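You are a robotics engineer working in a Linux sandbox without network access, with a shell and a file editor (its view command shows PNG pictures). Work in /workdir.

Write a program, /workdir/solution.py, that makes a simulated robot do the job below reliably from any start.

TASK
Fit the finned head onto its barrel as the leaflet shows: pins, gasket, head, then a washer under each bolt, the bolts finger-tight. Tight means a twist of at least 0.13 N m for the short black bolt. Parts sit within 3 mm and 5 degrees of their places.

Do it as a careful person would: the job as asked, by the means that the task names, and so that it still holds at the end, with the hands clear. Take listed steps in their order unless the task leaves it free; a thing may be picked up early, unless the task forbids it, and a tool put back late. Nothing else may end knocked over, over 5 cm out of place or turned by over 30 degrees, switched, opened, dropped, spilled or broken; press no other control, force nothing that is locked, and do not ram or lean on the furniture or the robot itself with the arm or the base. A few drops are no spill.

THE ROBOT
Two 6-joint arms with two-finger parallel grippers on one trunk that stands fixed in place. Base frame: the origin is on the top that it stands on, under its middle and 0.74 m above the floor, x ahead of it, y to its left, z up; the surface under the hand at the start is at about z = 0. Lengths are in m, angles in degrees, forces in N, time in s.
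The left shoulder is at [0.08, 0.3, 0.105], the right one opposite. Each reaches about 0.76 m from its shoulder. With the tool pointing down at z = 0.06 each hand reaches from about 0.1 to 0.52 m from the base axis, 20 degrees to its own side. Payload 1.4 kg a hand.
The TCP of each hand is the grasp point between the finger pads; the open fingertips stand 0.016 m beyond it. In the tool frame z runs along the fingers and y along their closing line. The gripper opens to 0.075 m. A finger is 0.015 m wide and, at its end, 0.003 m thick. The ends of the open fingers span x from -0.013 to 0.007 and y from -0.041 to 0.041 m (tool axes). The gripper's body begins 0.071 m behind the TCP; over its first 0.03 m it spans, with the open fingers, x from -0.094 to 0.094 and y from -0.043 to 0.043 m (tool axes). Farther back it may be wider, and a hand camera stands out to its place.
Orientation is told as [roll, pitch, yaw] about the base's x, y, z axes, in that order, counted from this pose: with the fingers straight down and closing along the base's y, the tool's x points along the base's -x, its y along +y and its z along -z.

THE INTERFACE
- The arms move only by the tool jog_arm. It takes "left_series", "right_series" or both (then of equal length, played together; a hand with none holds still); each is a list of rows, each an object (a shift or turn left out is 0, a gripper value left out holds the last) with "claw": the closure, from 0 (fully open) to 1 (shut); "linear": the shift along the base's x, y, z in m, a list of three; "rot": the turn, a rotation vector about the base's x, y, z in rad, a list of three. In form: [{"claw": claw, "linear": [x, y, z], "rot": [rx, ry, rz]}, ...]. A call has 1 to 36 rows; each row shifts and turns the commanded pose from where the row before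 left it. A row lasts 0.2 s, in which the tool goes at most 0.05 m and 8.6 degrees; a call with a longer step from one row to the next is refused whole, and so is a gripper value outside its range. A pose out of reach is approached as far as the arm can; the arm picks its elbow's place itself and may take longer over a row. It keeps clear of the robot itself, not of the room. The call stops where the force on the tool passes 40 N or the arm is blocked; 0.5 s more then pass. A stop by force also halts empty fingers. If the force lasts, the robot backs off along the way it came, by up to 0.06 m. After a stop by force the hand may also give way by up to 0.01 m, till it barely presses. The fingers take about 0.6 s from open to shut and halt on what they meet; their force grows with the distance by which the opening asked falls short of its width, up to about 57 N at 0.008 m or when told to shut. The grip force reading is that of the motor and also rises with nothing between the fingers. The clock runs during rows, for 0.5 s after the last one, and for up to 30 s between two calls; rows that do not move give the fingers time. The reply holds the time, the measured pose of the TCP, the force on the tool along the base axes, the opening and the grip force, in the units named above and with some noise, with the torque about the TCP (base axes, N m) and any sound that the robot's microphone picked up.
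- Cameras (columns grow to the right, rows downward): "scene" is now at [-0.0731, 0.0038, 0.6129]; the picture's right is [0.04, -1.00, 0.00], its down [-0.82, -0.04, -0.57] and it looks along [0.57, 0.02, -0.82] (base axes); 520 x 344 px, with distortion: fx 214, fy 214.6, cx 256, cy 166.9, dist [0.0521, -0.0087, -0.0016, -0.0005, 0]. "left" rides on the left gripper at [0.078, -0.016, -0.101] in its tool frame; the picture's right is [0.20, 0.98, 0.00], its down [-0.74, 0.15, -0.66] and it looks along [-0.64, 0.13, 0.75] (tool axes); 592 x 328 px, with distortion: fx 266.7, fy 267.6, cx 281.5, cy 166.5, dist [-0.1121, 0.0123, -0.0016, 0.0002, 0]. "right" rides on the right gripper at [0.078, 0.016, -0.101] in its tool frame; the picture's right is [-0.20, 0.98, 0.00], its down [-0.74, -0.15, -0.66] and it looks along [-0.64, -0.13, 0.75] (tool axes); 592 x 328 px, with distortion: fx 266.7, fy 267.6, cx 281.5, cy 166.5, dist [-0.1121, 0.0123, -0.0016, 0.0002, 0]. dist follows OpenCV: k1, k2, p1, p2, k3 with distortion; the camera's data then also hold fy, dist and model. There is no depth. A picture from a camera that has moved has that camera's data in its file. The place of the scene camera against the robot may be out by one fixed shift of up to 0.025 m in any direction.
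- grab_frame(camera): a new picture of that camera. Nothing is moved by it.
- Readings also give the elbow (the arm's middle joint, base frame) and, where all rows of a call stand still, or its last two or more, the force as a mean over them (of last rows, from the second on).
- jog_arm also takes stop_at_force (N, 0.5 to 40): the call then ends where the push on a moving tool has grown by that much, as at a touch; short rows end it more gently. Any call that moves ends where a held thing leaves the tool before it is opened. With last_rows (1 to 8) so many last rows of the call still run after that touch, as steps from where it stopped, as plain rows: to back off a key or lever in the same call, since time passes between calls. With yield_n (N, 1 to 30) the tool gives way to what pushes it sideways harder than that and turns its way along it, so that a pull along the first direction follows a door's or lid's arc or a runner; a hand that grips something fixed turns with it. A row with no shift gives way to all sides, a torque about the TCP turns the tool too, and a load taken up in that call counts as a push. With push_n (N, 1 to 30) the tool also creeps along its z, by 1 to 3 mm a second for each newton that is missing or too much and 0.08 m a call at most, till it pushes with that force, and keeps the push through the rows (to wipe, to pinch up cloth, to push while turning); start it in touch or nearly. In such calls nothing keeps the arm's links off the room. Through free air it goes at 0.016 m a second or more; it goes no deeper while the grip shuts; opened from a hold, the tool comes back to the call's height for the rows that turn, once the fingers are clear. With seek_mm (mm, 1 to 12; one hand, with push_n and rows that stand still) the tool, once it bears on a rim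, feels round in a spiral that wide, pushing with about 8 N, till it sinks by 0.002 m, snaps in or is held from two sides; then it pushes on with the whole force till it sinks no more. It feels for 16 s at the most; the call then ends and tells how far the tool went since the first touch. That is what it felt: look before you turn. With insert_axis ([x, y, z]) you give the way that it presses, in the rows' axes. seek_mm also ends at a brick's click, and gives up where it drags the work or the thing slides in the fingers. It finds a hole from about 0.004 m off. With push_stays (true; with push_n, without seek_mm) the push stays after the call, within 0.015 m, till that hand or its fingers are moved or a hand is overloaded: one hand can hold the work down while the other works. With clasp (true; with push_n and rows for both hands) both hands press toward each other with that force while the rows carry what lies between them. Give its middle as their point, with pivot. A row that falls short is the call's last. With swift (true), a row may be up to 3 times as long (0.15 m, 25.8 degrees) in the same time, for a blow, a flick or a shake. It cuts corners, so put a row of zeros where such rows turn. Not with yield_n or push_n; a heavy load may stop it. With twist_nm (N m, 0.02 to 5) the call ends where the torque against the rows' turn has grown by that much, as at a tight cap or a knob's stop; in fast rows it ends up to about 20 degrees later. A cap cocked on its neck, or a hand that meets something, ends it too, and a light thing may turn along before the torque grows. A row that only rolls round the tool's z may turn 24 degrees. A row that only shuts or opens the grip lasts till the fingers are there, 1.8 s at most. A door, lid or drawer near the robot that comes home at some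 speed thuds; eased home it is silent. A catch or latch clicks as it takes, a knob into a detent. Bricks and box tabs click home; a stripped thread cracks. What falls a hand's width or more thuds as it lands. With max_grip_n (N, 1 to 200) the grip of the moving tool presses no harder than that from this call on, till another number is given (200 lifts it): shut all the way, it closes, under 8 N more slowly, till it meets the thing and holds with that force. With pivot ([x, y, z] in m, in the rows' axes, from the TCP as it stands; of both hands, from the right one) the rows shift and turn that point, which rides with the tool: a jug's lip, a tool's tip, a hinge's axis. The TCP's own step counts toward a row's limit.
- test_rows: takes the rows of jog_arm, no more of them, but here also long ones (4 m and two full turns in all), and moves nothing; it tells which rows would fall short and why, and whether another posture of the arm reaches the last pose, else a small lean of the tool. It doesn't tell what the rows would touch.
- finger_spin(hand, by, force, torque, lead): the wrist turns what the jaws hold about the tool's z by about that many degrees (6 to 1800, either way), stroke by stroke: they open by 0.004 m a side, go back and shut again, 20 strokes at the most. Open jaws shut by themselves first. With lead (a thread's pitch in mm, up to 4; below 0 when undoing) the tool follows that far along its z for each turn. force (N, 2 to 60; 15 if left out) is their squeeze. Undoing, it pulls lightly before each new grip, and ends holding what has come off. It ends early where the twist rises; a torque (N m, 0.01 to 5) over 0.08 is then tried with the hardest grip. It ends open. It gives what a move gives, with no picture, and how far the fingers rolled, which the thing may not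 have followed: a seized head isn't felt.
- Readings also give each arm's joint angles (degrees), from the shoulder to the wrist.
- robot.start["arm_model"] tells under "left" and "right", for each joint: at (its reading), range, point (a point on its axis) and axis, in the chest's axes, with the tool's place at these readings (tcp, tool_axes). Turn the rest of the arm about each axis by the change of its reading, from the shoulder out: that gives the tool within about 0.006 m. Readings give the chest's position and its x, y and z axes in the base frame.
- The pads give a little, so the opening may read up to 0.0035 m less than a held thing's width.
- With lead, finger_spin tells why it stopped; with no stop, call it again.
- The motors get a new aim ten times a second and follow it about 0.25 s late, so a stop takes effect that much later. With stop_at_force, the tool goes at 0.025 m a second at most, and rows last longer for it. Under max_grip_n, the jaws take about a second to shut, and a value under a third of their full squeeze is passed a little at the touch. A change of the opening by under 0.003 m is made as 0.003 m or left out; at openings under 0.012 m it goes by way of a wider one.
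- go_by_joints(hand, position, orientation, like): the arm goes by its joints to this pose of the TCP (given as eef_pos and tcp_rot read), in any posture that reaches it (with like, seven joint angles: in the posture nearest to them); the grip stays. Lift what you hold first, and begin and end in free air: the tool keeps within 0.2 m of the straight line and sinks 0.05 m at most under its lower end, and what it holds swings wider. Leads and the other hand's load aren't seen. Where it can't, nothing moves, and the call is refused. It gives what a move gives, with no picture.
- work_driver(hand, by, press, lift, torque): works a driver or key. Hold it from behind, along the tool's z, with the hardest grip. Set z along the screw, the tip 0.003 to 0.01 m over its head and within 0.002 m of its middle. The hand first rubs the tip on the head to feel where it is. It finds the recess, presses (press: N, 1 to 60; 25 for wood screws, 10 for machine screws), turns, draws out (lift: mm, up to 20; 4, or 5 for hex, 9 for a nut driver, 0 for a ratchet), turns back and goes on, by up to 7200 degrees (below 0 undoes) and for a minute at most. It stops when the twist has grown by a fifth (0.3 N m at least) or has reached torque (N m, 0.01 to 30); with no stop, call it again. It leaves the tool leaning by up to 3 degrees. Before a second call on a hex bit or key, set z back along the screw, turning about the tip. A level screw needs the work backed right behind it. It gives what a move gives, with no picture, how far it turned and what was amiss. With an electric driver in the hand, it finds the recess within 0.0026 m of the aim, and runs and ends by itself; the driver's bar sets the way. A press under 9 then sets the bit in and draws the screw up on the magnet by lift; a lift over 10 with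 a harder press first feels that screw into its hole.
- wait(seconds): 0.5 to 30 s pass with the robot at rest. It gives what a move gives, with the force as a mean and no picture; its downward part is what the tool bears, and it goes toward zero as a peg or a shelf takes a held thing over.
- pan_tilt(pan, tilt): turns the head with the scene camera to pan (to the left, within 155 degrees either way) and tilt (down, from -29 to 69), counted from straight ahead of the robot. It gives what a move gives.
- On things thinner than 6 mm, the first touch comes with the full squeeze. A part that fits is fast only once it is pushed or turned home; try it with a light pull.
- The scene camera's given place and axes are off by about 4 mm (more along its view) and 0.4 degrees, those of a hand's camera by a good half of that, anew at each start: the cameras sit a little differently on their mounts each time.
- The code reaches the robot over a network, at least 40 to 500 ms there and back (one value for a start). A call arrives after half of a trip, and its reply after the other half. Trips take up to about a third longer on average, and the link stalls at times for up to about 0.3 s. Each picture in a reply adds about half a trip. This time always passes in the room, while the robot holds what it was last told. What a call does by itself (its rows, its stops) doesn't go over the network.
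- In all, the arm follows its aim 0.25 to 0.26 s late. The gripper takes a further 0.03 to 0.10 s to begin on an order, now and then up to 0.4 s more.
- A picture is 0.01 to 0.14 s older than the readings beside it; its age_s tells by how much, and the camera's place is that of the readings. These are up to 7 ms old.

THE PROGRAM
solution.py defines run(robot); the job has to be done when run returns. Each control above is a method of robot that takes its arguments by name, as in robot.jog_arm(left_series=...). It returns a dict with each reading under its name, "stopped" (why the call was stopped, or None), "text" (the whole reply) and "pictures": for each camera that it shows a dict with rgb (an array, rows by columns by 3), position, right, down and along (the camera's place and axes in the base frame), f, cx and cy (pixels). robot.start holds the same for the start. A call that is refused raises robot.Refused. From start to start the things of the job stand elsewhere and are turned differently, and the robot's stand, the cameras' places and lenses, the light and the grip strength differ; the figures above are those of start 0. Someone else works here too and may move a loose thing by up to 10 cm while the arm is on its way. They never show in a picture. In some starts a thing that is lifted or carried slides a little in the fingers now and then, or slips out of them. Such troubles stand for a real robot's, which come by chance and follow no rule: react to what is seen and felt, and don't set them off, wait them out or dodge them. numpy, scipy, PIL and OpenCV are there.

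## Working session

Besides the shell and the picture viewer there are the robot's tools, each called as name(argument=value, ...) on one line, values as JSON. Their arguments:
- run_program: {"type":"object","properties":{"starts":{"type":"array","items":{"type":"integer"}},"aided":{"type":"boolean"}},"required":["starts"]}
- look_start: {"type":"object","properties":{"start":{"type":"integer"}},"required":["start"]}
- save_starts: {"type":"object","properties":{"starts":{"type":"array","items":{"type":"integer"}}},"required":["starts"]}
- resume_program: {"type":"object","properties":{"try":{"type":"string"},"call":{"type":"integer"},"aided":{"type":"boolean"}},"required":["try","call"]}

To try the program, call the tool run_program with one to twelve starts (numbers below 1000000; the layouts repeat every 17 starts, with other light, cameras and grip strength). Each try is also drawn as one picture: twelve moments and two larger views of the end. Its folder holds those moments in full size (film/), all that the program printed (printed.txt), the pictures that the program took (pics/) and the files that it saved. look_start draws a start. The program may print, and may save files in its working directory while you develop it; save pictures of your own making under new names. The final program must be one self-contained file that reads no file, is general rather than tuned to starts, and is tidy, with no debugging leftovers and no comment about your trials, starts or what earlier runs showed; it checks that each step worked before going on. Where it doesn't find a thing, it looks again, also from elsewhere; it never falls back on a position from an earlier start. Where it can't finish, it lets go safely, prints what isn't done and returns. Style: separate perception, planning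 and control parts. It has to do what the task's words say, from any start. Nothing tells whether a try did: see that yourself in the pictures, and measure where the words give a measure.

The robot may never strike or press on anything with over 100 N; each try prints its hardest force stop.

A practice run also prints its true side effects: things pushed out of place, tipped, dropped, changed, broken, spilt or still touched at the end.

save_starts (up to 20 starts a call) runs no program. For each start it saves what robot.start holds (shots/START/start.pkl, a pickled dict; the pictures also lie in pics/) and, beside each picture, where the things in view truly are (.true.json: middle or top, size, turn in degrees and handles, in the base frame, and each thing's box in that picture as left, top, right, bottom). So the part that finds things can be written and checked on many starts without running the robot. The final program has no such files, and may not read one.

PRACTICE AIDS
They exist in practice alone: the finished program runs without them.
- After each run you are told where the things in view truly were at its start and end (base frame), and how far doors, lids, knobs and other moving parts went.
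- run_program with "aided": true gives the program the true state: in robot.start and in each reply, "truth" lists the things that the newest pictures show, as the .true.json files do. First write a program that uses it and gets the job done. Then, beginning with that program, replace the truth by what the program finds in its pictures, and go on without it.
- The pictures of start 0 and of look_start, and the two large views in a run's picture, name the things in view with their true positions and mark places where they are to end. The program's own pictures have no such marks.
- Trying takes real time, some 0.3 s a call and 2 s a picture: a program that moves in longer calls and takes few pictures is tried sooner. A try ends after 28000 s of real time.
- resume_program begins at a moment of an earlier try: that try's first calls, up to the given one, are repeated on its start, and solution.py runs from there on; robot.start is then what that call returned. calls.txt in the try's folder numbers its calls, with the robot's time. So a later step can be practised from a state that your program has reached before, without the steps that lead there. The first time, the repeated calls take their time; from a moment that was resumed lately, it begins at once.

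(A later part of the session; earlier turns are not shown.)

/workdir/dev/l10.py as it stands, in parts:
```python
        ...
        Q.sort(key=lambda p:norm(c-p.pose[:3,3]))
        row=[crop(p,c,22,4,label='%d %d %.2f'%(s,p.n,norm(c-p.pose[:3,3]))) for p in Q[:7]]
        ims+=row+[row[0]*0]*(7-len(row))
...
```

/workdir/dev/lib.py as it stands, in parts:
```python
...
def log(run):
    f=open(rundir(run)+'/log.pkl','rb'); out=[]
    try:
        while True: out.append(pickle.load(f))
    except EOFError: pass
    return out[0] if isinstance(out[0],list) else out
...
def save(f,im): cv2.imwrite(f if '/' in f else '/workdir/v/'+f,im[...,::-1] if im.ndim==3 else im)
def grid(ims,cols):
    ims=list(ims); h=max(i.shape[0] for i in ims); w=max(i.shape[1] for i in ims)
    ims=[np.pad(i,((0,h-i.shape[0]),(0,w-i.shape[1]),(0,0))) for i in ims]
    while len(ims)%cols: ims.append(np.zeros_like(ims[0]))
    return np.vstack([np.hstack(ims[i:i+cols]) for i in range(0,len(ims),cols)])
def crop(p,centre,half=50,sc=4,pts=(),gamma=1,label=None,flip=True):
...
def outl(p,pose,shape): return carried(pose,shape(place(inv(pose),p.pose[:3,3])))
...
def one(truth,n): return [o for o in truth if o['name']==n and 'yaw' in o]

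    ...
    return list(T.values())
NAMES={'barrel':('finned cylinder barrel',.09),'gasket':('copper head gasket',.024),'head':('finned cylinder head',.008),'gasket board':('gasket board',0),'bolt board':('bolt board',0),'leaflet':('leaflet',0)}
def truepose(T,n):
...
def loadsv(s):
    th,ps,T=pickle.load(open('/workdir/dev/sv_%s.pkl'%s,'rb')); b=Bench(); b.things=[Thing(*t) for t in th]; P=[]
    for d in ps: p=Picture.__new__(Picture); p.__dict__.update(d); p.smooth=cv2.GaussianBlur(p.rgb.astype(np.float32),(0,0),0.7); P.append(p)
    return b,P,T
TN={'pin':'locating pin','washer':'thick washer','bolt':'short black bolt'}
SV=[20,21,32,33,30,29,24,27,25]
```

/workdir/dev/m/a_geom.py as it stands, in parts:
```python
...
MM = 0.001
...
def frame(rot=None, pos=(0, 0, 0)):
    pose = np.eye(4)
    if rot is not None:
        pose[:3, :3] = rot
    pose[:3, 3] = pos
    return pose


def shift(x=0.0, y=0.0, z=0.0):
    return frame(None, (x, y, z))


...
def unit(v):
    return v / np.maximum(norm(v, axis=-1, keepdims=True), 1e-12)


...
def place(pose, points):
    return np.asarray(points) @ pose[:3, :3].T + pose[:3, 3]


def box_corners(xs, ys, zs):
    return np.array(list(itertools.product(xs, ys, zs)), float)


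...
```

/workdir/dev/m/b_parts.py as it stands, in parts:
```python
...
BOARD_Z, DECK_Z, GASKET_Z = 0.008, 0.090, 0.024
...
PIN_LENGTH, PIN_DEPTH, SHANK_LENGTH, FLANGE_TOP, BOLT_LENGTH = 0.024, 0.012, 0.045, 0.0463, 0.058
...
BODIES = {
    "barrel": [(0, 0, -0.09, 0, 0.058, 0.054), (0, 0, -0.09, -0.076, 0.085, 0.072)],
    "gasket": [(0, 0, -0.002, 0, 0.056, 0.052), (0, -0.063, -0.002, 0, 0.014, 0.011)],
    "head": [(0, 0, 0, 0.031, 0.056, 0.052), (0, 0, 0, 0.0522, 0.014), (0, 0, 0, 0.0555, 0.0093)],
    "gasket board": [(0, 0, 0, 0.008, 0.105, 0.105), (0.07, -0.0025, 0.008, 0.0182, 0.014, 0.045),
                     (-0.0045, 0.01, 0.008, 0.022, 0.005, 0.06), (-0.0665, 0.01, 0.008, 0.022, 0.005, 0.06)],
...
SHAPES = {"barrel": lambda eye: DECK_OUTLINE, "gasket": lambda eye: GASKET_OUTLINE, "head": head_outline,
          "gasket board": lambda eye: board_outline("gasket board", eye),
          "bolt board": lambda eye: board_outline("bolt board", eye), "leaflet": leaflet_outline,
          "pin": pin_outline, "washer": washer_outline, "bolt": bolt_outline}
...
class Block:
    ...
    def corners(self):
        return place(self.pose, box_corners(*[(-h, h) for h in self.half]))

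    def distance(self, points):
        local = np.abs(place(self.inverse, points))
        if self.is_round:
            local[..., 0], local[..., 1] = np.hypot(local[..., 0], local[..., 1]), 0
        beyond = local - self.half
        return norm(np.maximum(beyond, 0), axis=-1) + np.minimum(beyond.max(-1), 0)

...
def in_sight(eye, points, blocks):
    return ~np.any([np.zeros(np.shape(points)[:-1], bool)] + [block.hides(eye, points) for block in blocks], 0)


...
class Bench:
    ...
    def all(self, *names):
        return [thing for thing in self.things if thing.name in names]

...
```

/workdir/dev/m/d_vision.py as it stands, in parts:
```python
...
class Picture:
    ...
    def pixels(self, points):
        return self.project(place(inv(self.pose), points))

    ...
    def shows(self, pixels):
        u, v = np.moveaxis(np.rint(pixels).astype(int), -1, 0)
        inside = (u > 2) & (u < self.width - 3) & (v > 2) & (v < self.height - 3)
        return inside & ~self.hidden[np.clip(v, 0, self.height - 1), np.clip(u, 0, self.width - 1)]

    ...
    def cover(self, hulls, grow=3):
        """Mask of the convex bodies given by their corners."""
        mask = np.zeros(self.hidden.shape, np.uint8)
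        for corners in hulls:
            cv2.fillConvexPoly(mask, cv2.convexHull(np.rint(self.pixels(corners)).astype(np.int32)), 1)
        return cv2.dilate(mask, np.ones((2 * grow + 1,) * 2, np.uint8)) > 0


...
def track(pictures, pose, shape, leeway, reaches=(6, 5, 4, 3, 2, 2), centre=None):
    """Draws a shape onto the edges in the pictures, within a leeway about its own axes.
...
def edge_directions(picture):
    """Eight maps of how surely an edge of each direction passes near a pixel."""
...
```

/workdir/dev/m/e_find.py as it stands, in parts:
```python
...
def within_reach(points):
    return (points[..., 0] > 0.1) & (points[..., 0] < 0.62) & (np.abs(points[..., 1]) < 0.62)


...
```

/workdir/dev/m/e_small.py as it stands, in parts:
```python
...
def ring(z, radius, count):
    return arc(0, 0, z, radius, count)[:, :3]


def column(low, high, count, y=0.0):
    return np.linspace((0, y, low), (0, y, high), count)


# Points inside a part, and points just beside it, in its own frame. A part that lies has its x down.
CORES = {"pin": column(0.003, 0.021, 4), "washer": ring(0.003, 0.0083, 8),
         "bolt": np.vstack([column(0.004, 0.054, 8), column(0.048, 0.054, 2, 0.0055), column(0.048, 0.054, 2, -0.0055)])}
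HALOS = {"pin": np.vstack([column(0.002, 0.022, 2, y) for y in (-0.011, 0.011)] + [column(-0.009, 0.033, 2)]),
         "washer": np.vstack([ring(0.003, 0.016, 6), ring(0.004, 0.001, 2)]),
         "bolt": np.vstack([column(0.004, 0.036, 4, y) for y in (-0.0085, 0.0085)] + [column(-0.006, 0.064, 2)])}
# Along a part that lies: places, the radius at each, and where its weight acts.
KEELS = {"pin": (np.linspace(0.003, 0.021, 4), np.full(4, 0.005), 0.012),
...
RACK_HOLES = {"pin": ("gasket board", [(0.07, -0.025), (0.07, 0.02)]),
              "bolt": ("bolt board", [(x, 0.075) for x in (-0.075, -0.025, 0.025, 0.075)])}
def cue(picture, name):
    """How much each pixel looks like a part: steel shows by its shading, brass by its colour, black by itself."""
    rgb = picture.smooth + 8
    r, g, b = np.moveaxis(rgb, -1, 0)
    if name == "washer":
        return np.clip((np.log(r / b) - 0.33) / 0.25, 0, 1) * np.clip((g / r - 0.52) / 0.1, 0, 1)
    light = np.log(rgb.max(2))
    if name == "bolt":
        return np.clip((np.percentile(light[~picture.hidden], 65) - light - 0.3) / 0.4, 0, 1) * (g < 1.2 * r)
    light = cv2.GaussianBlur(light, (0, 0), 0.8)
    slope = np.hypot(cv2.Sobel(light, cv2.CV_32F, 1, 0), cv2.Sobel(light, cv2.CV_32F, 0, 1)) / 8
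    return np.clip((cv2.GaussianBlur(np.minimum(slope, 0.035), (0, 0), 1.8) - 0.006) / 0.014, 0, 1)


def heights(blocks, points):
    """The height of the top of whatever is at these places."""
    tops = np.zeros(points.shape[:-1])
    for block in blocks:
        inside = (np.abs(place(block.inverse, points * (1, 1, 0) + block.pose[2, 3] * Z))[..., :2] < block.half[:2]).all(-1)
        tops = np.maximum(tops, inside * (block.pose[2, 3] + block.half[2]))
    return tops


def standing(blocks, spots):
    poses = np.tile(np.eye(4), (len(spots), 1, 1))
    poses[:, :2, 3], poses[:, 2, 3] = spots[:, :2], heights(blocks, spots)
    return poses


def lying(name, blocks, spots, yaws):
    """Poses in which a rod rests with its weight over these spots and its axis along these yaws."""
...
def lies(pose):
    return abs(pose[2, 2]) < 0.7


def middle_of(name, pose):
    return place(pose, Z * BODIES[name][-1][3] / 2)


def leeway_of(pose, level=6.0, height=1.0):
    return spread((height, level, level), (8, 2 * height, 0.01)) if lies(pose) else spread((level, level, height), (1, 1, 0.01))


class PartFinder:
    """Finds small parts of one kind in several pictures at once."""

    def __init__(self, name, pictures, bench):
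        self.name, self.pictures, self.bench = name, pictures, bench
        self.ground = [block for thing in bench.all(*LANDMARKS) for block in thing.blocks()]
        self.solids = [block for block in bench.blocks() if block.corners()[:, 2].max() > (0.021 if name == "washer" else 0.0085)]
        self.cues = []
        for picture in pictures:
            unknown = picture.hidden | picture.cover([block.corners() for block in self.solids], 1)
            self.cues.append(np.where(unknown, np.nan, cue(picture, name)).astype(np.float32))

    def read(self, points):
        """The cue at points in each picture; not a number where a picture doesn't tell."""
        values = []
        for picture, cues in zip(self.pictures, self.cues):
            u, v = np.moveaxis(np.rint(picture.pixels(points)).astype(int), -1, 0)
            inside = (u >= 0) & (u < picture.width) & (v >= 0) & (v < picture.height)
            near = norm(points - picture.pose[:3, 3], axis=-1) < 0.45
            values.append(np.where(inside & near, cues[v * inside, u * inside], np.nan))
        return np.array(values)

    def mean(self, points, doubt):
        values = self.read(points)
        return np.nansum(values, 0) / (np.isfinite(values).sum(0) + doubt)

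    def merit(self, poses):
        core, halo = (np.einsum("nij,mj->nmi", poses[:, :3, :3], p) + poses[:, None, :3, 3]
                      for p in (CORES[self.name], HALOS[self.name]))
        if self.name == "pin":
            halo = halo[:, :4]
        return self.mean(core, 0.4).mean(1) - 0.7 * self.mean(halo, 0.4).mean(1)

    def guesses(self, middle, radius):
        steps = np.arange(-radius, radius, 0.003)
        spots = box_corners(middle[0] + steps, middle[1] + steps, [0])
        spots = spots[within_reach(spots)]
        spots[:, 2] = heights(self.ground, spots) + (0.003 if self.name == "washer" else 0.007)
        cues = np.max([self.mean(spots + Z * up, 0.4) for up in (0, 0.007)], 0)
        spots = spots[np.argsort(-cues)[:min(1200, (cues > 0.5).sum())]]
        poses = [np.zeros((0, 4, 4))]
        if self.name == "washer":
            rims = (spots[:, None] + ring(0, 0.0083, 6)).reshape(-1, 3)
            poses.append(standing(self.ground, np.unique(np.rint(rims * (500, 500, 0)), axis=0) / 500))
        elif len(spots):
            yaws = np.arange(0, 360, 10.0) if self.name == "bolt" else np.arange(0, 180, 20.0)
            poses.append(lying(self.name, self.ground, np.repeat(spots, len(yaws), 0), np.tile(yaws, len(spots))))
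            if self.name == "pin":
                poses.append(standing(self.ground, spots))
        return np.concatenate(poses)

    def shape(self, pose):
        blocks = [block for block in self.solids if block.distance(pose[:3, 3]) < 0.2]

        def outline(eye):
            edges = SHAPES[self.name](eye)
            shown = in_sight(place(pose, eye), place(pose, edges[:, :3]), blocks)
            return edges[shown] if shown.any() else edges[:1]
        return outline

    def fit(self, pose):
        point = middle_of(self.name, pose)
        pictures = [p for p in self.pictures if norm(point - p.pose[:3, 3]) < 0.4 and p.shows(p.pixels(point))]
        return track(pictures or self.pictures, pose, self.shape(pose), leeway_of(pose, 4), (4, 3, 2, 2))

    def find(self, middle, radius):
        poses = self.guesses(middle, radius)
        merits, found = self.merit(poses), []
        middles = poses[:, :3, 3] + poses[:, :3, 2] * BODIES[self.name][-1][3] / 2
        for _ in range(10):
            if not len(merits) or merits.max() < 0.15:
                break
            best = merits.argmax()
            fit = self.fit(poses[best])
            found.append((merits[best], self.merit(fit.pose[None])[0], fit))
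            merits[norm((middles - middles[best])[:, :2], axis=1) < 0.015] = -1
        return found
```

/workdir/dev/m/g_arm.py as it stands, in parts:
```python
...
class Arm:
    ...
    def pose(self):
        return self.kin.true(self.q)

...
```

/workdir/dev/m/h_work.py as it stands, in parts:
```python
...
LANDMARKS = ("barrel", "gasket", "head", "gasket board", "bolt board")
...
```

View /workdir/v/a.png

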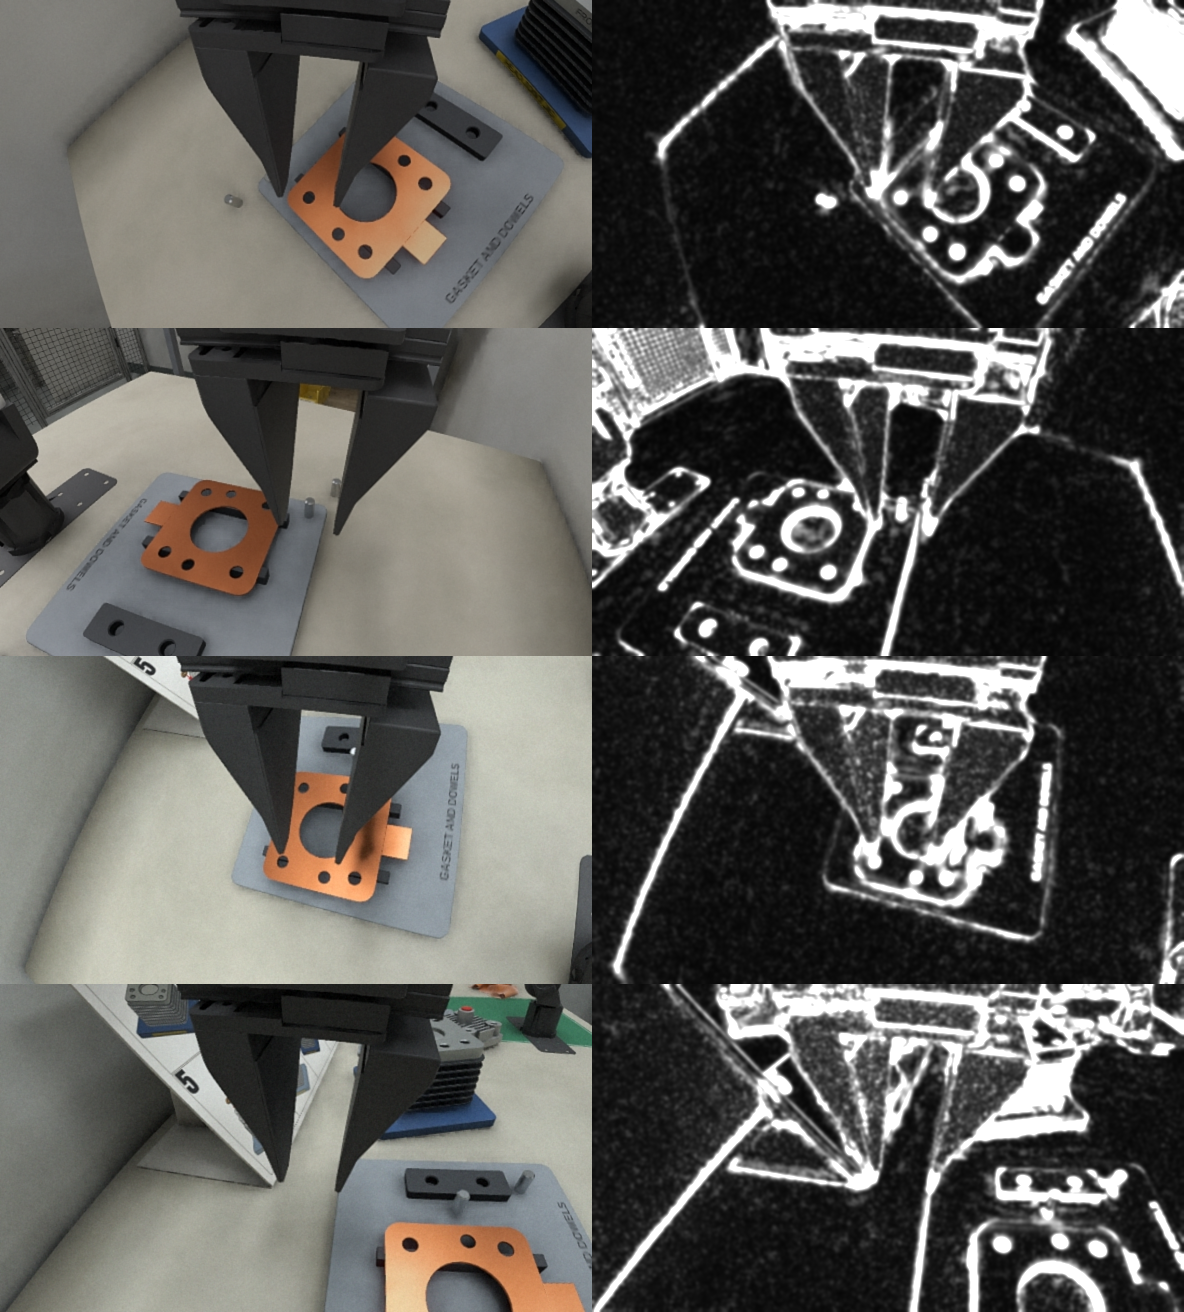

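```bash
cd /workdir/dev; python3 - <<'E'
s=open('m/e_small.py').read()
a=s.index('# Points inside a part'); b=s.index('# Along a part')
s=s[:a]+'''# Points inside a part, and points just beside it, in its own frame. A part that lies has its x down.
CORES = {"pin": column(0.001, 0.023, 5), "washer": ring(0.003, 0.0083, 8),
         "bolt": np.vstack([column(0.004, 0.054, 8), column(0.048, 0.054, 2, 0.0055), column(0.048, 0.054, 2, -0.0055)])}
HALOS = {"pin": np.vstack([column(0.002, 0.022, 2, y) for y in (-0.013, 0.013)]),
         "washer": np.vstack([ring(0.003, 0.016, 6), ring(0.004, 0.001, 2)]),
         "bolt": np.vstack([column(0.004, 0.036, 4, y) for y in (-0.0085, 0.0085)] + [column(-0.006, 0.064, 2)])}
'''+s[b:]
a=s.index('    light = np.log(rgb.max(2))'); b=s.index('def heights')
s=s[:a]+'''    if name == "bolt":
        light = np.log(rgb.max(2))
        return np.clip((np.percentile(light[~picture.hidden], 65) - light - 0.3) / 0.4, 0, 1) * (g < 1.2 * r)
    glint = np.log(rgb.min(2) / (cv2.medianBlur(picture.rgb, 25).min(2) + 8.0))
    return cv2.GaussianBlur(cv2.dilate(np.clip((glint - 0.08) / 0.15, 0, 1), np.ones((7, 7))), (0, 0), 1.5)


'''+s[b:]
s=s.replace("steel shows by its shading, brass by its colour, black by itself","brass by its colour, black by its darkness, steel by its glint")
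a=s.index('class PartFinder')
s=s[:a]+'''class PartFinder:
    """Finds small parts of one kind in several pictures at once."""
    MASKED_ABOVE = {"pin": 0.03, "washer": 0.021, "bolt": 0.0085}

    def __init__(self, name, pictures, bench):
        self.name, self.pictures, self.bench = name, pictures, bench
        self.ground = [block for thing in bench.all(*LANDMARKS) for block in thing.blocks()]
        self.solids = [block for block in bench.blocks(bench.all(name)) if block.corners()[:, 2].max() > 0.0085]
        masked = [c for c in (block.corners() for block in self.solids) if c[:, 2].max() > self.MASKED_ABOVE[name]]
        self.cues = [np.where(p.hidden | p.cover(masked, 1), np.nan, cue(p, name)).astype(np.float32) for p in pictures]

    def read(self, points):
        """The cue at points in each picture; not a number where a picture doesn't tell."""
        values = []
        for picture, cues in zip(self.pictures, self.cues):
            u, v = np.moveaxis(np.rint(picture.pixels(points)).astype(int), -1, 0)
            inside = (u >= 0) & (u < picture.width) & (v >= 0) & (v < picture.height)
            near = norm(points - picture.pose[:3, 3], axis=-1) < 0.45
            values.append(np.where(inside & near, cues[v * inside, u * inside], np.nan))
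        return np.array(values)

    @staticmethod
    def agreed(values):
        return np.nansum(values, 0) / (np.isfinite(values).sum(0) + 0.4)

    def merit(self, poses):
        """How much more the insides of parts at these poses look like a part than their surroundings."""
        core, halo = (np.einsum("nij,mj->nmi", poses[:, :3, :3], p) + poses[:, None, :3, 3]
                      for p in (CORES[self.name], HALOS[self.name]))
        inside = self.read(core)
        if self.name == "pin":
            top = core[..., 2] > core[..., 2].max(1, keepdims=True) - 0.004
            inside = np.fmax.reduce(np.where(top, inside, np.nan), axis=2, keepdims=True)
        return self.agreed(inside).mean(1) - 0.7 * self.agreed(self.read(halo)).mean(1)

    def guesses(self, middle, radius):
        steps = np.arange(-radius, radius, 0.003)
        spots = box_corners(middle[0] + steps, middle[1] + steps, [0])
        spots = spots[within_reach(spots)]
        spots[:, 2] = heights(self.ground, spots)
        ups = {"pin": (0.009, PIN_LENGTH), "washer": (0.003,), "bolt": (0.007, 0.014)}[self.name]
        cues = np.max([self.agreed(self.read(spots + Z * up)) for up in ups], 0)
        spots = spots[np.argsort(-cues)[:max(min(2000, (cues > 0.35).sum()), 1)]]
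        if self.name == "washer":
            rims = (spots[:, None] + ring(0, 0.0083, 6)).reshape(-1, 3)
            return standing(self.ground, np.unique(np.rint(rims * (500, 500, 0)), axis=0) / 500)
        yaws = np.arange(0, 360, 10.0) if self.name == "bolt" else np.arange(0, 180, 20.0)
        poses = lying(self.name, self.ground, np.repeat(spots, len(yaws), 0), np.tile(yaws, len(spots)))
        return np.concatenate([poses, standing(self.ground, spots)]) if self.name == "pin" else poses

    def in_rack(self):
        board, holes = RACK_HOLES.get(self.name, (None, []))
        return [shift(*place(self.bench[board].pose, (x, y, BOARD_Z))) for x, y in holes]

    def shape(self, pose):
        blocks = [block for block in self.solids if block.distance(pose[:3, 3]) < 0.2]

        def outline(eye):
            edges = SHAPES[self.name](eye)
            shown = in_sight(place(pose, eye), place(pose, edges[:, :3]), blocks)
            return edges[shown] if shown.any() else edges[:1]
        return outline

    def fit(self, pose):
        point = middle_of(self.name, pose)
        pictures = [p for p in self.pictures if norm(point - p.pose[:3, 3]) < 0.4 and p.shows(p.pixels(point))]
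        fit = track(pictures or self.pictures, pose, self.shape(pose), leeway_of(pose, 4), (4, 3, 2, 2))
        fit.merit = self.merit(fit.pose[None])[0]
        fit.n = len(pictures)
        return fit

    def find(self, middle, radius):
        poses = self.guesses(middle, radius)
        merits, fits = self.merit(poses), [self.fit(pose) for pose in self.in_rack()]
        middles = poses[:, :3, 3] + poses[:, :3, 2] * BODIES[self.name][-1][3] / 2
        while len(fits) < 60 and merits.max() > 0.2:
            best = merits.argmax()
            fits.append(self.fit(poses[best]))
            apart = norm((middles - middles[best])[:, :2], axis=1)
            alike = poses[:, :3, 2] @ poses[best, :3, 2] > 0.92
            merits -= (apart < 0.007) * alike + 0.02 * (apart < 0.02)
        found = []
        for fit in sorted(fits, key=lambda f: -f.score - 0.5 * f.merit):
            if all(norm(middle_of(self.name, fit.pose) - middle_of(self.name, f.pose)) > 0.015 for f in found):
                found.append(fit)
        return found
'''
open('m/e_small.py','w').write(s)
E
cat > l9.py <<'E'
exec(open('lib.py').read())
name=sys.argv[1]
for s in SV:
    b,P,T=loadsv(s); t0=time.time(); board=b['gasket board' if name=='pin' else 'bolt board']
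    P=[p for p in P if (p.cam=='left')==(name=='pin')]
    F=PartFinder(name,P,b); R=F.find(board.pose[:3,3],.26); C=np.array([o['centre'] for o in one(T,TN[name])]); out=[]
    for f in R[:len(C)+3]:
        d=norm(C-middle_of(name,f.pose),axis=1); out.append('%.2f/%.2f/%d%s%s'%(f.merit,f.score,f.n,'L' if lies(f.pose) else 'S',' <%.1f>'%(d.min()*1e3) if d.min()<.012 else ''))
    print(s,len(C),'%.1fs'%(time.time()-t0),'  '.join(out))
E
(python3 l9.py pin > /tmp/p.txt &  python3 l9.py bolt > /tmp/b.txt; wait); cat /tmp/p.txt /tmp/b.txt
```

```text
20 2 1.3s 0.36/0.93/3S <1.1>  0.60/0.75/3S <0.7>  0.64/0.37/5L  0.71/0.31/1L  0.70/0.28/3L
21 2 1.5s 0.72/0.54/2S <0.5>  0.74/0.47/3L <10.9>  0.83/0.34/2L  0.65/0.40/5L  0.57/0.43/4S
32 2 1.4s 0.77/0.60/5S <1.2>  0.83/0.35/4L <10.9>  0.71/0.34/5L  0.54/0.40/5L  0.59/0.38/2L
33 2 1.6s 0.65/0.80/7S <0.4>  0.73/0.35/5L  0.67/0.35/4S  0.69/0.34/5L  0.58/0.36/5L
30 2 1.5s 0.64/0.75/6S <1.3>  0.55/0.46/5L  0.63/0.37/5L  0.65/0.34/4L  0.50/0.39/6L
29 2 1.4s 0.58/0.63/4S <0.9>  0.80/0.36/3L <8.4>  0.83/0.30/4L  0.63/0.38/4L  0.51/0.41/2S
24 2 1.3s 0.65/0.84/5S <0.3>  0.54/0.76/4S <0.4>  0.57/0.58/2L  0.81/0.35/4L  0.55/0.41/4L
27 2 1.5s 0.82/0.79/5S <1.3>  0.77/0.74/6S <0.8>  0.74/0.42/6L  0.79/0.35/6L  0.59/0.41/2L
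25 2 1.3s 0.84/0.36/5L  0.80/0.32/2L  0.73/0.32/4L <8.7>  0.70/0.34/5L  0.72/0.30/5L
20 4 2.6s 0.61/0.79/4L <0.6>  0.68/0.74/3L <0.9>  0.59/0.56/3L <8.9>  0.49/0.39/3L  0.47/0.40/4L  0.45/0.39/4L  0.62/0.29/5L <8.7>
21 4 2.8s 0.71/0.80/4L <1.2>  0.47/0.79/5L <0.8>  0.25/0.71/3S <0.4>  0.50/0.46/4L  0.62/0.40/4L  0.46/0.46/5L <5.6>  0.60/0.38/5L
32 4 3.2s 0.56/0.84/5L <0.8>  0.57/0.81/7L <0.7>  0.57/0.75/5L <1.7>  0.24/0.66/6S <0.6>  0.46/0.45/3L  0.44/0.37/5L  0.62/0.27/5L
33 4 2.5s 0.75/0.77/6L <0.8>  0.65/0.79/5L <0.7>  0.33/0.85/1S <0.4>  0.49/0.63/4S <1.2>  0.55/0.37/5L  0.58/0.33/5L  0.35/0.41/5L
30 4 2.7s 0.60/0.81/4L <0.9>  0.55/0.79/6L <0.5>  0.60/0.76/5L <0.6>  0.57/0.67/4L <0.5>  0.53/0.48/5L  0.48/0.49/3L  0.61/0.42/5L
29 4 2.5s 0.64/0.88/3L <1.6>  0.66/0.83/5L <0.6>  0.67/0.80/5L <1.0>  0.55/0.57/5L <2.0>  0.54/0.47/5L  0.51/0.42/4L  0.49/0.40/5L
24 4 1.9s 0.66/0.86/3L <0.5>  0.72/0.79/5L <1.5>  0.72/0.64/2L <4.7>  0.00/0.70/2S <1.1>  0.41/0.46/2L  0.48/0.35/2L  0.50/0.31/3L
27 4 2.0s 0.80/0.79/2L <1.4>  0.71/0.83/5L <0.7>  0.67/0.78/4L <1.1>  0.13/0.71/2S <1.0>  0.54/0.40/5L  0.50/0.35/3L  0.37/0.38/2L
25 4 2.2s 0.67/0.90/3L <1.5>  0.64/0.83/4L <1.1>  0.35/0.66/3S <0.6>  0.65/0.32/4L  0.47/0.39/4L  0.46/0.36/5L  0.49/0.34/4L
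```

```bash
cd /workdir/dev; python3 - <<'E'
s=open('m/e_small.py').read()
a=s.index('    glint = np.log'); b=s.index('def heights')
s=s[:a]+'''    light = np.log(rgb.min(2))
    around = np.sort([np.roll(light, step, (0, 1)) for step in np.rint(ring(0, 11, 16)[:, :2]).astype(int)], 0)[-4]
    return cv2.GaussianBlur(cv2.dilate(np.clip((light - around - 0.05) / 0.12, 0, 1), np.ones((5, 5))), (0, 0), 1.5)


'''+s[b:]
s=s.replace("(cues > 0.35)","(cues > 0.2)").replace("merits.max() > 0.2","merits.max() > 0.15").replace("len(fits) < 60","len(fits) < 90")
open('m/e_small.py','w').write(s)
E
python3 l9.py pin
cat > l13.py <<'E'
exec(open('lib.py').read())
ims=[]
for s in (20,21,25,24):
    b,P,T=loadsv(s); P=[p for p in P if p.cam=='right']; F=PartFinder('bolt',P,b); R=F.find(b['bolt board'].pose[:3,3],.26)
    for o in one(T,TN['bolt']):
        c=np.array(o['centre']); f=min(R,key=lambda f:norm(middle_of('bolt',f.pose)-c))
        if norm(middle_of('bolt',f.pose)-c)<.003: continue
        print(s,o)
        Q=[p for p in P if p.shows(p.pixels(c)) and in_sight(p.pose[:3,3],c+.005*Z,b.blocks())]
        Q.sort(key=lambda p:norm(c-p.pose[:3,3]))
        row=[crop(p,c,40,3,[outl(p,f.pose,F.shape(f.pose))],gamma=.6,label='%d %d %.2f'%(s,p.n,norm(c-p.pose[:3,3]))) for p in Q[:5]]
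        ims+=row+[row[0]*0]*(5-len(row))
save('a.png',grid(ims,5))
E
rm -f ../v/a.png; python3 l13.py
```

```text
20 2 1.2s 0.27/0.93/3S <1.1>  0.40/0.75/3S <0.7>  0.55/0.42/3L  0.45/0.33/2L  0.26/0.40/3S
21 2 1.7s 0.62/0.55/3L <0.7>  0.82/0.42/2L <5.7>  0.61/0.35/4S  0.56/0.25/0S  0.36/0.33/6S
32 2 1.8s 0.46/0.84/4S <0.2>  0.83/0.65/5S <0.6>  0.04/0.53/3S  0.60/0.25/5L  0.32/0.39/3S
33 2 2.0s 0.65/0.79/7S <0.4>  0.09/0.90/2S <0.6>  -0.01/0.64/3L  0.68/0.27/2L  0.69/0.25/3S
30 2 1.1s 0.53/0.75/6S <1.3>  0.36/0.41/4L  0.30/0.37/4S  0.09/0.44/3S  0.62/0.16/0S
29 2 1.3s 0.55/0.66/4S <1.1>  0.52/0.66/3S <0.5>  0.40/0.47/1L  0.38/0.44/1S  0.20/0.38/4L
24 2 1.5s 0.58/0.84/5S <0.3>  0.43/0.76/4S <0.4>  0.41/0.37/5L  0.15/0.44/3S  0.29/0.34/3S
27 2 1.9s 0.77/0.79/5S <1.3>  0.68/0.74/6S <0.8>  0.28/0.45/6L  0.53/0.30/4L  0.19/0.44/2L
25 2 1.4s 0.37/0.71/5S <1.5>  0.29/0.68/3S <0.3>  0.35/0.41/2S  0.36/0.40/3L  0.36/0.34/5L
20 {'name': 'short black bolt', 'centre': [0.306, -0.189, 0.02], 'size': [0.021, 0.021, 0.058], 'yaw': 65.0, 'tilt': 96, 'foot_top_z': [0.007, 0.034]}
20 {'name': 'short black bolt', 'centre': [0.303, -0.096, 0.016], 'size': [0.021, 0.021, 0.058], 'yaw': 50.0, 'tilt': 83, 'foot_top_z': [0.002, 0.031]}
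21 {'name': 'short black bolt', 'centre': [0.363, -0.241, 0.016], 'size': [0.021, 0.021, 0.058], 'yaw': 80.0, 'tilt': 83, 'foot_top_z': [0.002, 0.031]}
24 {'name': 'short black bolt', 'centre': [0.404, -0.102, 0.008], 'size': [0.021, 0.021, 0.058], 'yaw': 161.0, 'tilt': 83, 'foot_top_z': [-0.009, 0.026]}
```

View /workdir/v/a.png

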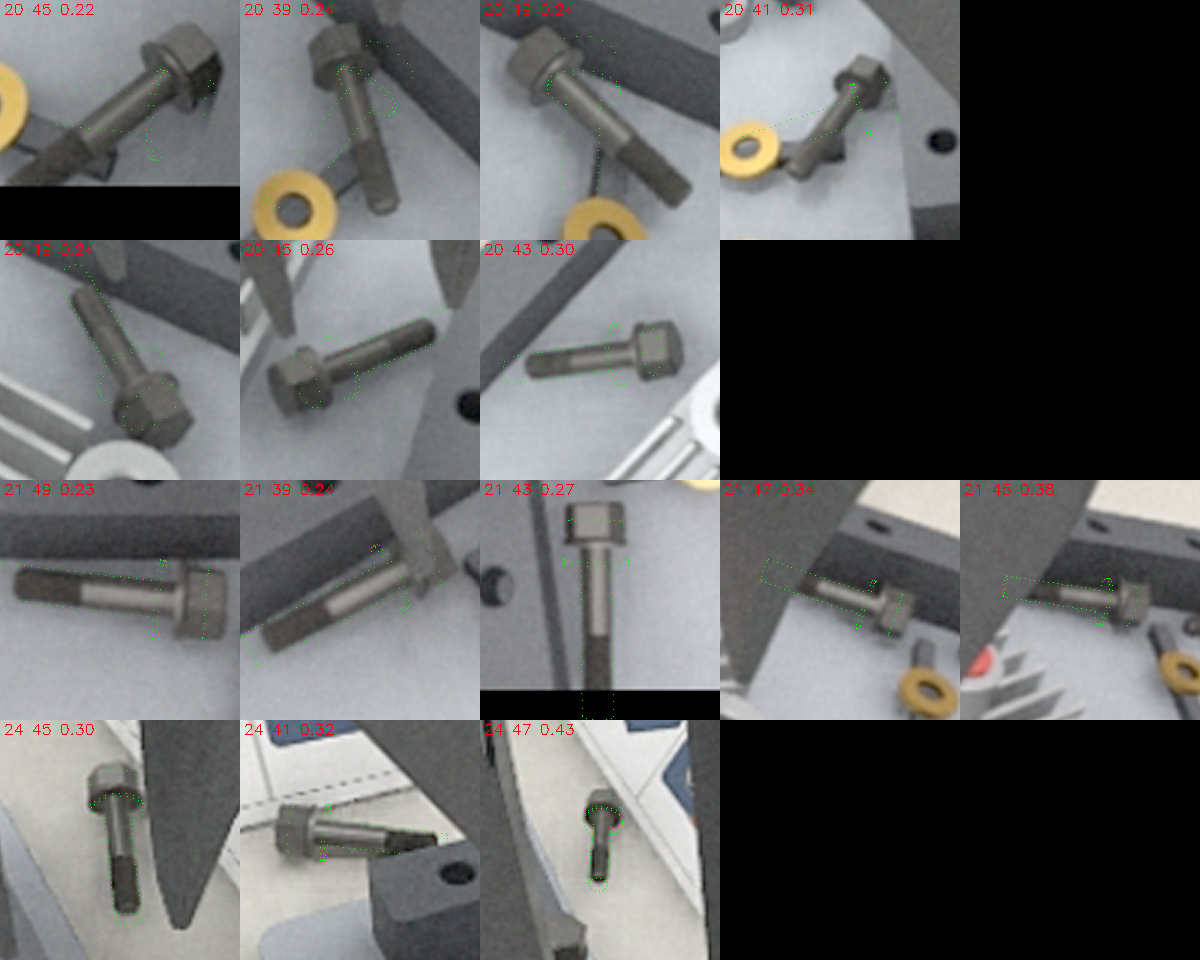

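```bash
cd /workdir/dev; python3 - <<'E'
s=open('m/e_small.py').read()
s=s.replace('''# Along a part that lies''','''# A rod's silhouette: places along it and beside it, and for its ends how far their rims bulge.
PROFILES = {"pin": np.array([(s, r, 0) for s in (4, 10, 15, 21) for r in (-5, 5)] + [(0, 0, -5), (24, 0, 5)] * 2) * MM,
            "bolt": np.array([(s, r, 0) for s in (4, 13, 24, 36) for r in (-4.7, 4.7)] + [(0, 0, -4), (58, 0, 8)] * 2
                             + [(s, r, 0) for s in (49, 55) for r in (-8.5, 8.5)] + [(45, -8, -6), (45, 8, -6)]) * MM}
# Along a part that lies''')
a=s.index('    def read(self'); b=s.index('    @staticmethod\n    def agreed')
s=s[:a]+'''    @staticmethod
    def look_up(picture, image, points, *layer):
        """A map's values at points; not a number where the picture doesn't tell."""
        u, v = np.moveaxis(np.rint(picture.pixels(points)).astype(int), -1, 0)
        inside = (u >= 0) & (u < picture.width) & (v >= 0) & (v < picture.height)
        near = norm(points - picture.pose[:3, 3], axis=-1) < 0.45
        return np.where(inside & near, image[(*layer, v * inside, u * inside)], np.nan)

    def read(self, points):
        return np.array([self.look_up(picture, cues, points) for picture, cues in zip(self.pictures, self.cues)])

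    def edge_votes(self, poses):
        """How well the pictures' edges run along the silhouettes of rods at these poses."""
        origins, axes, votes = poses[:, None, :3, 3], poses[:, None, :3, 2], []
        places, sides, bulges = PROFILES[self.name].T[..., None]
        for picture, cues in zip(self.pictures, self.cues):
            view = unit(picture.pose[:3, 3] - origins)
            across = unit(np.cross(axes, view))
            along = np.cross(view, across)
            points = origins + axes * places + across * sides + along * bulges * np.abs((axes * view).sum(2, keepdims=True))
            du, dv = np.moveaxis(picture.pixels(origins + along * MM) - picture.pixels(origins), -1, 0)
            bins = (np.rint(np.arctan2(dv, du) * 8 / np.pi).astype(int) + 4 * (bulges[:, 0] == 0)) % 8
            votes.append(self.look_up(picture, edge_directions(picture) + 0 * cues, points, bins))
        return self.agreed(np.array(votes)).mean(1)

'''+s[b:]
a=s.index('    def find(self')
s=s[:a]+'''    def find(self, middle, radius):
        poses = self.guesses(middle, radius)
        merits, fits = self.merit(poses), [self.fit(pose) for pose in self.in_rack()]
        if self.name in PROFILES:
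            likely = np.argsort(-merits)[:20000]
            poses, merits = poses[likely], 0.4 * merits[likely] + self.edge_votes(poses[likely])
        middles = poses[:, :3, 3] + poses[:, :3, 2] * BODIES[self.name][-1][3] / 2
        for _ in range(40):
            best = merits.argmax()
            fits.append(self.fit(poses[best])); fits[-1].rank = _
            apart = norm((middles - middles[best])[:, :2], axis=1)
            alike = poses[:, :3, 2] @ poses[best, :3, 2] > 0.92
            merits -= (apart < 0.005) * alike + 0.04 * (apart < 0.02)
        found = []
        for fit in sorted(fits, key=lambda f: -f.score - 0.4 * f.merit):
            if all(norm(middle_of(self.name, fit.pose) - middle_of(self.name, f.pose)) > 0.015 for f in found):
                found.append(fit)
        return found
'''
s=s.replace("(cues > 0.2)","(cues > 0.1)").replace("min(2000,","min(2500,")
open('m/e_small.py','w').write(s)
E
sed -i "s|'%.2f/%.2f/%d%s%s'%(f.merit,f.score,f.n,|'%.2f/%.2f/%d#%d%s%s'%(f.merit,f.score,f.n,getattr(f,'rank',-1),|" l9.py
(python3 l9.py pin > /tmp/p.txt &  python3 l9.py bolt > /tmp/b.txt; wait); cat /tmp/p.txt /tmp/b.txt
```

```text
20 2 1.4s 0.27/0.93/3#0S <1.2>  0.40/0.76/3#1S <0.8>  0.55/0.42/3#3L  0.22/0.48/3#17L  0.10/0.42/6#4L
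21 2 1.5s 0.56/0.54/2#0S <0.5>  0.59/0.49/3#1L <2.6>  0.65/0.36/0#21S  0.75/0.32/4#3S  0.35/0.41/4#30L
32 2 1.5s 0.46/0.85/4#1S <0.2>  0.83/0.65/5#0S <0.6>  0.04/0.53/3#-1S  0.15/0.44/4#18L  0.16/0.41/4#16L
33 2 1.7s 0.64/0.79/7#0S <0.4>  0.09/0.91/2#1S <0.6>  0.22/0.44/5#28L  0.18/0.44/4#5L  0.30/0.38/2#2L
30 2 1.5s 0.54/0.73/6#20S <0.9>  0.08/0.85/3#1S <0.9>  0.39/0.42/1#13L  0.14/0.50/6#7L  0.09/0.51/5#22L
29 2 1.5s 0.52/0.67/3#0S <0.3>  0.55/0.65/4#1S <1.0>  0.41/0.57/1#6L  0.00/0.63/0#32L  0.20/0.43/4#13L
24 2 1.5s 0.58/0.85/5#0S <0.3>  0.43/0.76/4#1S <0.4>  0.49/0.40/4#2L  0.19/0.42/4#38L  0.42/0.33/5#5L
27 2 1.7s 0.77/0.79/5#0S <1.3>  0.67/0.75/6#1S <0.8>  0.27/0.78/2#20L  0.28/0.45/6#6L  0.06/0.51/4#39L
25 2 1.4s 0.37/0.70/5#0S <1.5>  0.29/0.68/4#1S <0.3>  0.40/0.46/5#4L  -0.06/0.61/2#16L  0.29/0.43/2#14S
20 4 3.6s 0.53/0.89/3#0L <0.9>  0.62/0.84/3#1L <1.1>  0.61/0.79/4#2L <0.6>  0.45/0.78/4#3L <1.1>  0.52/0.42/3#33L  0.47/0.40/4#10L  0.43/0.37/4#29L
21 4 3.8s 0.71/0.80/4#0L <1.2>  0.48/0.80/5#2L <0.8>  0.48/0.68/5#1L <0.7>  0.25/0.71/3#-1S <0.4>  0.48/0.41/3#38L  0.48/0.40/4#23L  0.53/0.38/5#20L
32 4 4.4s 0.56/0.84/5#1L <0.8>  0.57/0.81/7#0L <0.7>  0.57/0.75/5#2L <1.7>  0.24/0.66/6#-1S <0.6>  0.55/0.36/5#21L  0.58/0.33/6#17L  0.40/0.40/6#15L
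33 4 3.8s 0.75/0.77/6#0L <0.7>  0.65/0.79/5#1L <0.7>  0.33/0.85/1#-1S <0.4>  0.49/0.63/4#-1S <1.2>  0.52/0.31/5#11L  0.06/0.46/3#29L  0.47/0.29/5#10L
30 4 4.0s 0.57/0.83/6#1L <0.8>  0.60/0.81/4#2L <0.9>  0.60/0.80/5#4L <0.5>  0.57/0.67/4#3L <0.5>  0.58/0.46/5#10L  0.45/0.48/3#32L  0.47/0.44/3#37L
29 4 3.6s 0.64/0.88/3#0L <1.7>  0.65/0.85/5#2L <0.8>  0.66/0.83/5#1L <0.6>  0.55/0.57/5#15L <2.0>  0.57/0.42/5#17L  0.55/0.42/4#21L  0.49/0.40/5#37L
24 4 3.2s 0.66/0.85/3#1L <0.3>  0.67/0.83/2#2L <1.0>  0.71/0.80/5#0L <1.5>  0.00/0.70/2#-1S <1.1>  0.41/0.46/2#18L  0.51/0.34/3#25L  0.39/0.38/2#28L
27 4 3.4s 0.80/0.79/2#1L <1.4>  0.71/0.82/5#0L <0.6>  0.67/0.78/4#2L <1.1>  0.13/0.71/2#-1S <1.0>  0.48/0.39/4#29L  0.51/0.37/5#25L  0.39/0.39/5#16L
25 4 4.0s 0.66/0.85/4#3L <1.7>  0.64/0.85/4#0L <1.1>  0.35/0.66/3#-1S <0.6>  0.47/0.39/4#36L  0.62/0.32/3#10L  0.49/0.32/4#21L  0.46/0.33/5#34L
```

```bash
cd /workdir/dev; sed -i 's/for s in (20,21,25,24)/for s in (25,29)/; s/<.003: continue/<.0019: continue/' l13.py; rm -f ../v/a.png; python3 l13.py
```

```text
29 {'name': 'short black bolt', 'centre': [0.41, -0.2, 0.016], 'size': [0.021, 0.021, 0.058], 'yaw': -56.0, 'tilt': 83, 'foot_top_z': [0.001, 0.032]}
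```

View /workdir/v/a.png

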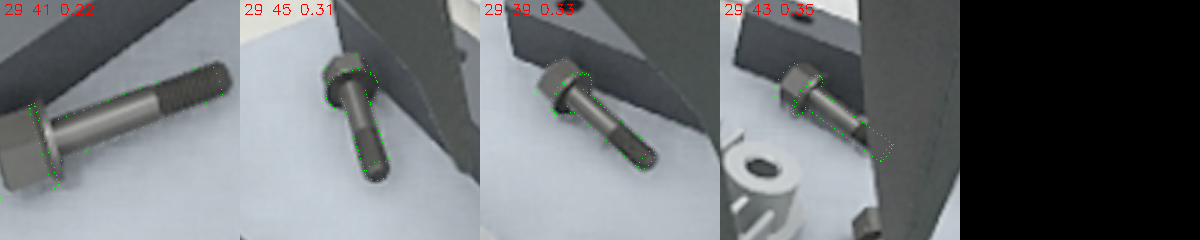

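```bash
cd /workdir/dev; cat > l14.py <<'E'
exec(open('lib.py').read())
ims=[]
def row(P,F,f,c,s,half=40,sc=3):
    Q=[p for p in P if p.shows(p.pixels(c)) and norm(c-p.pose[:3,3])<.4]
    r=[crop(p,c,half,sc,[outl(p,f.pose,F.shape(f.pose))],gamma=.7,label='%d %d %.2f'%(s,p.n,norm(c-p.pose[:3,3]))) for p in Q[:5]]
    return r+[r[0]*0]*(5-len(r))
b,P,T=loadsv(25); P=[p for p in P if p.cam=='right']; F=PartFinder('bolt',P,b)
print([(o['centre'],o['tilt']) for o in one(T,TN['bolt'])])
for pose in F.in_rack():
    f=F.fit(pose); print(pose[:3,3],f.score,f.merit,f.n)
    if min(norm(np.array(o['centre'])-middle_of('bolt',pose)) for o in one(T,TN['bolt']))<.005: ims+=row(P,F,f,middle_of('bolt',pose)+.01*Z,25)
b,P,T=loadsv(21); P=[p for p in P if p.cam=='left']; F=PartFinder('pin',P,b); f=F.find(b['gasket board'].pose[:3,3],.26)[1]
ims+=row(P,F,f,middle_of('pin',f.pose),21,20,6)
save('a.png',grid(ims,5))
E
rm -f ../v/a.png; python3 l14.py
```

```text
[([0.343, -0.116, 0.037], 0), ([0.343, -0.166, 0.037], 0), ([0.249, -0.343, 0.013], 72), ([0.341, -0.31, 0.016], 83)]
[ 0.34 -0.12  0.01] 0.41025641025641024 0.08269100572381702 1
[ 0.34 -0.17  0.01] 0.6590909090909091 0.35138178737390613 3
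[ 0.34 -0.22  0.01] 0.12371134020618557 0.0 4
[ 0.34 -0.27  0.01] 0.16292134831460675 0.024509803921568627 4
```

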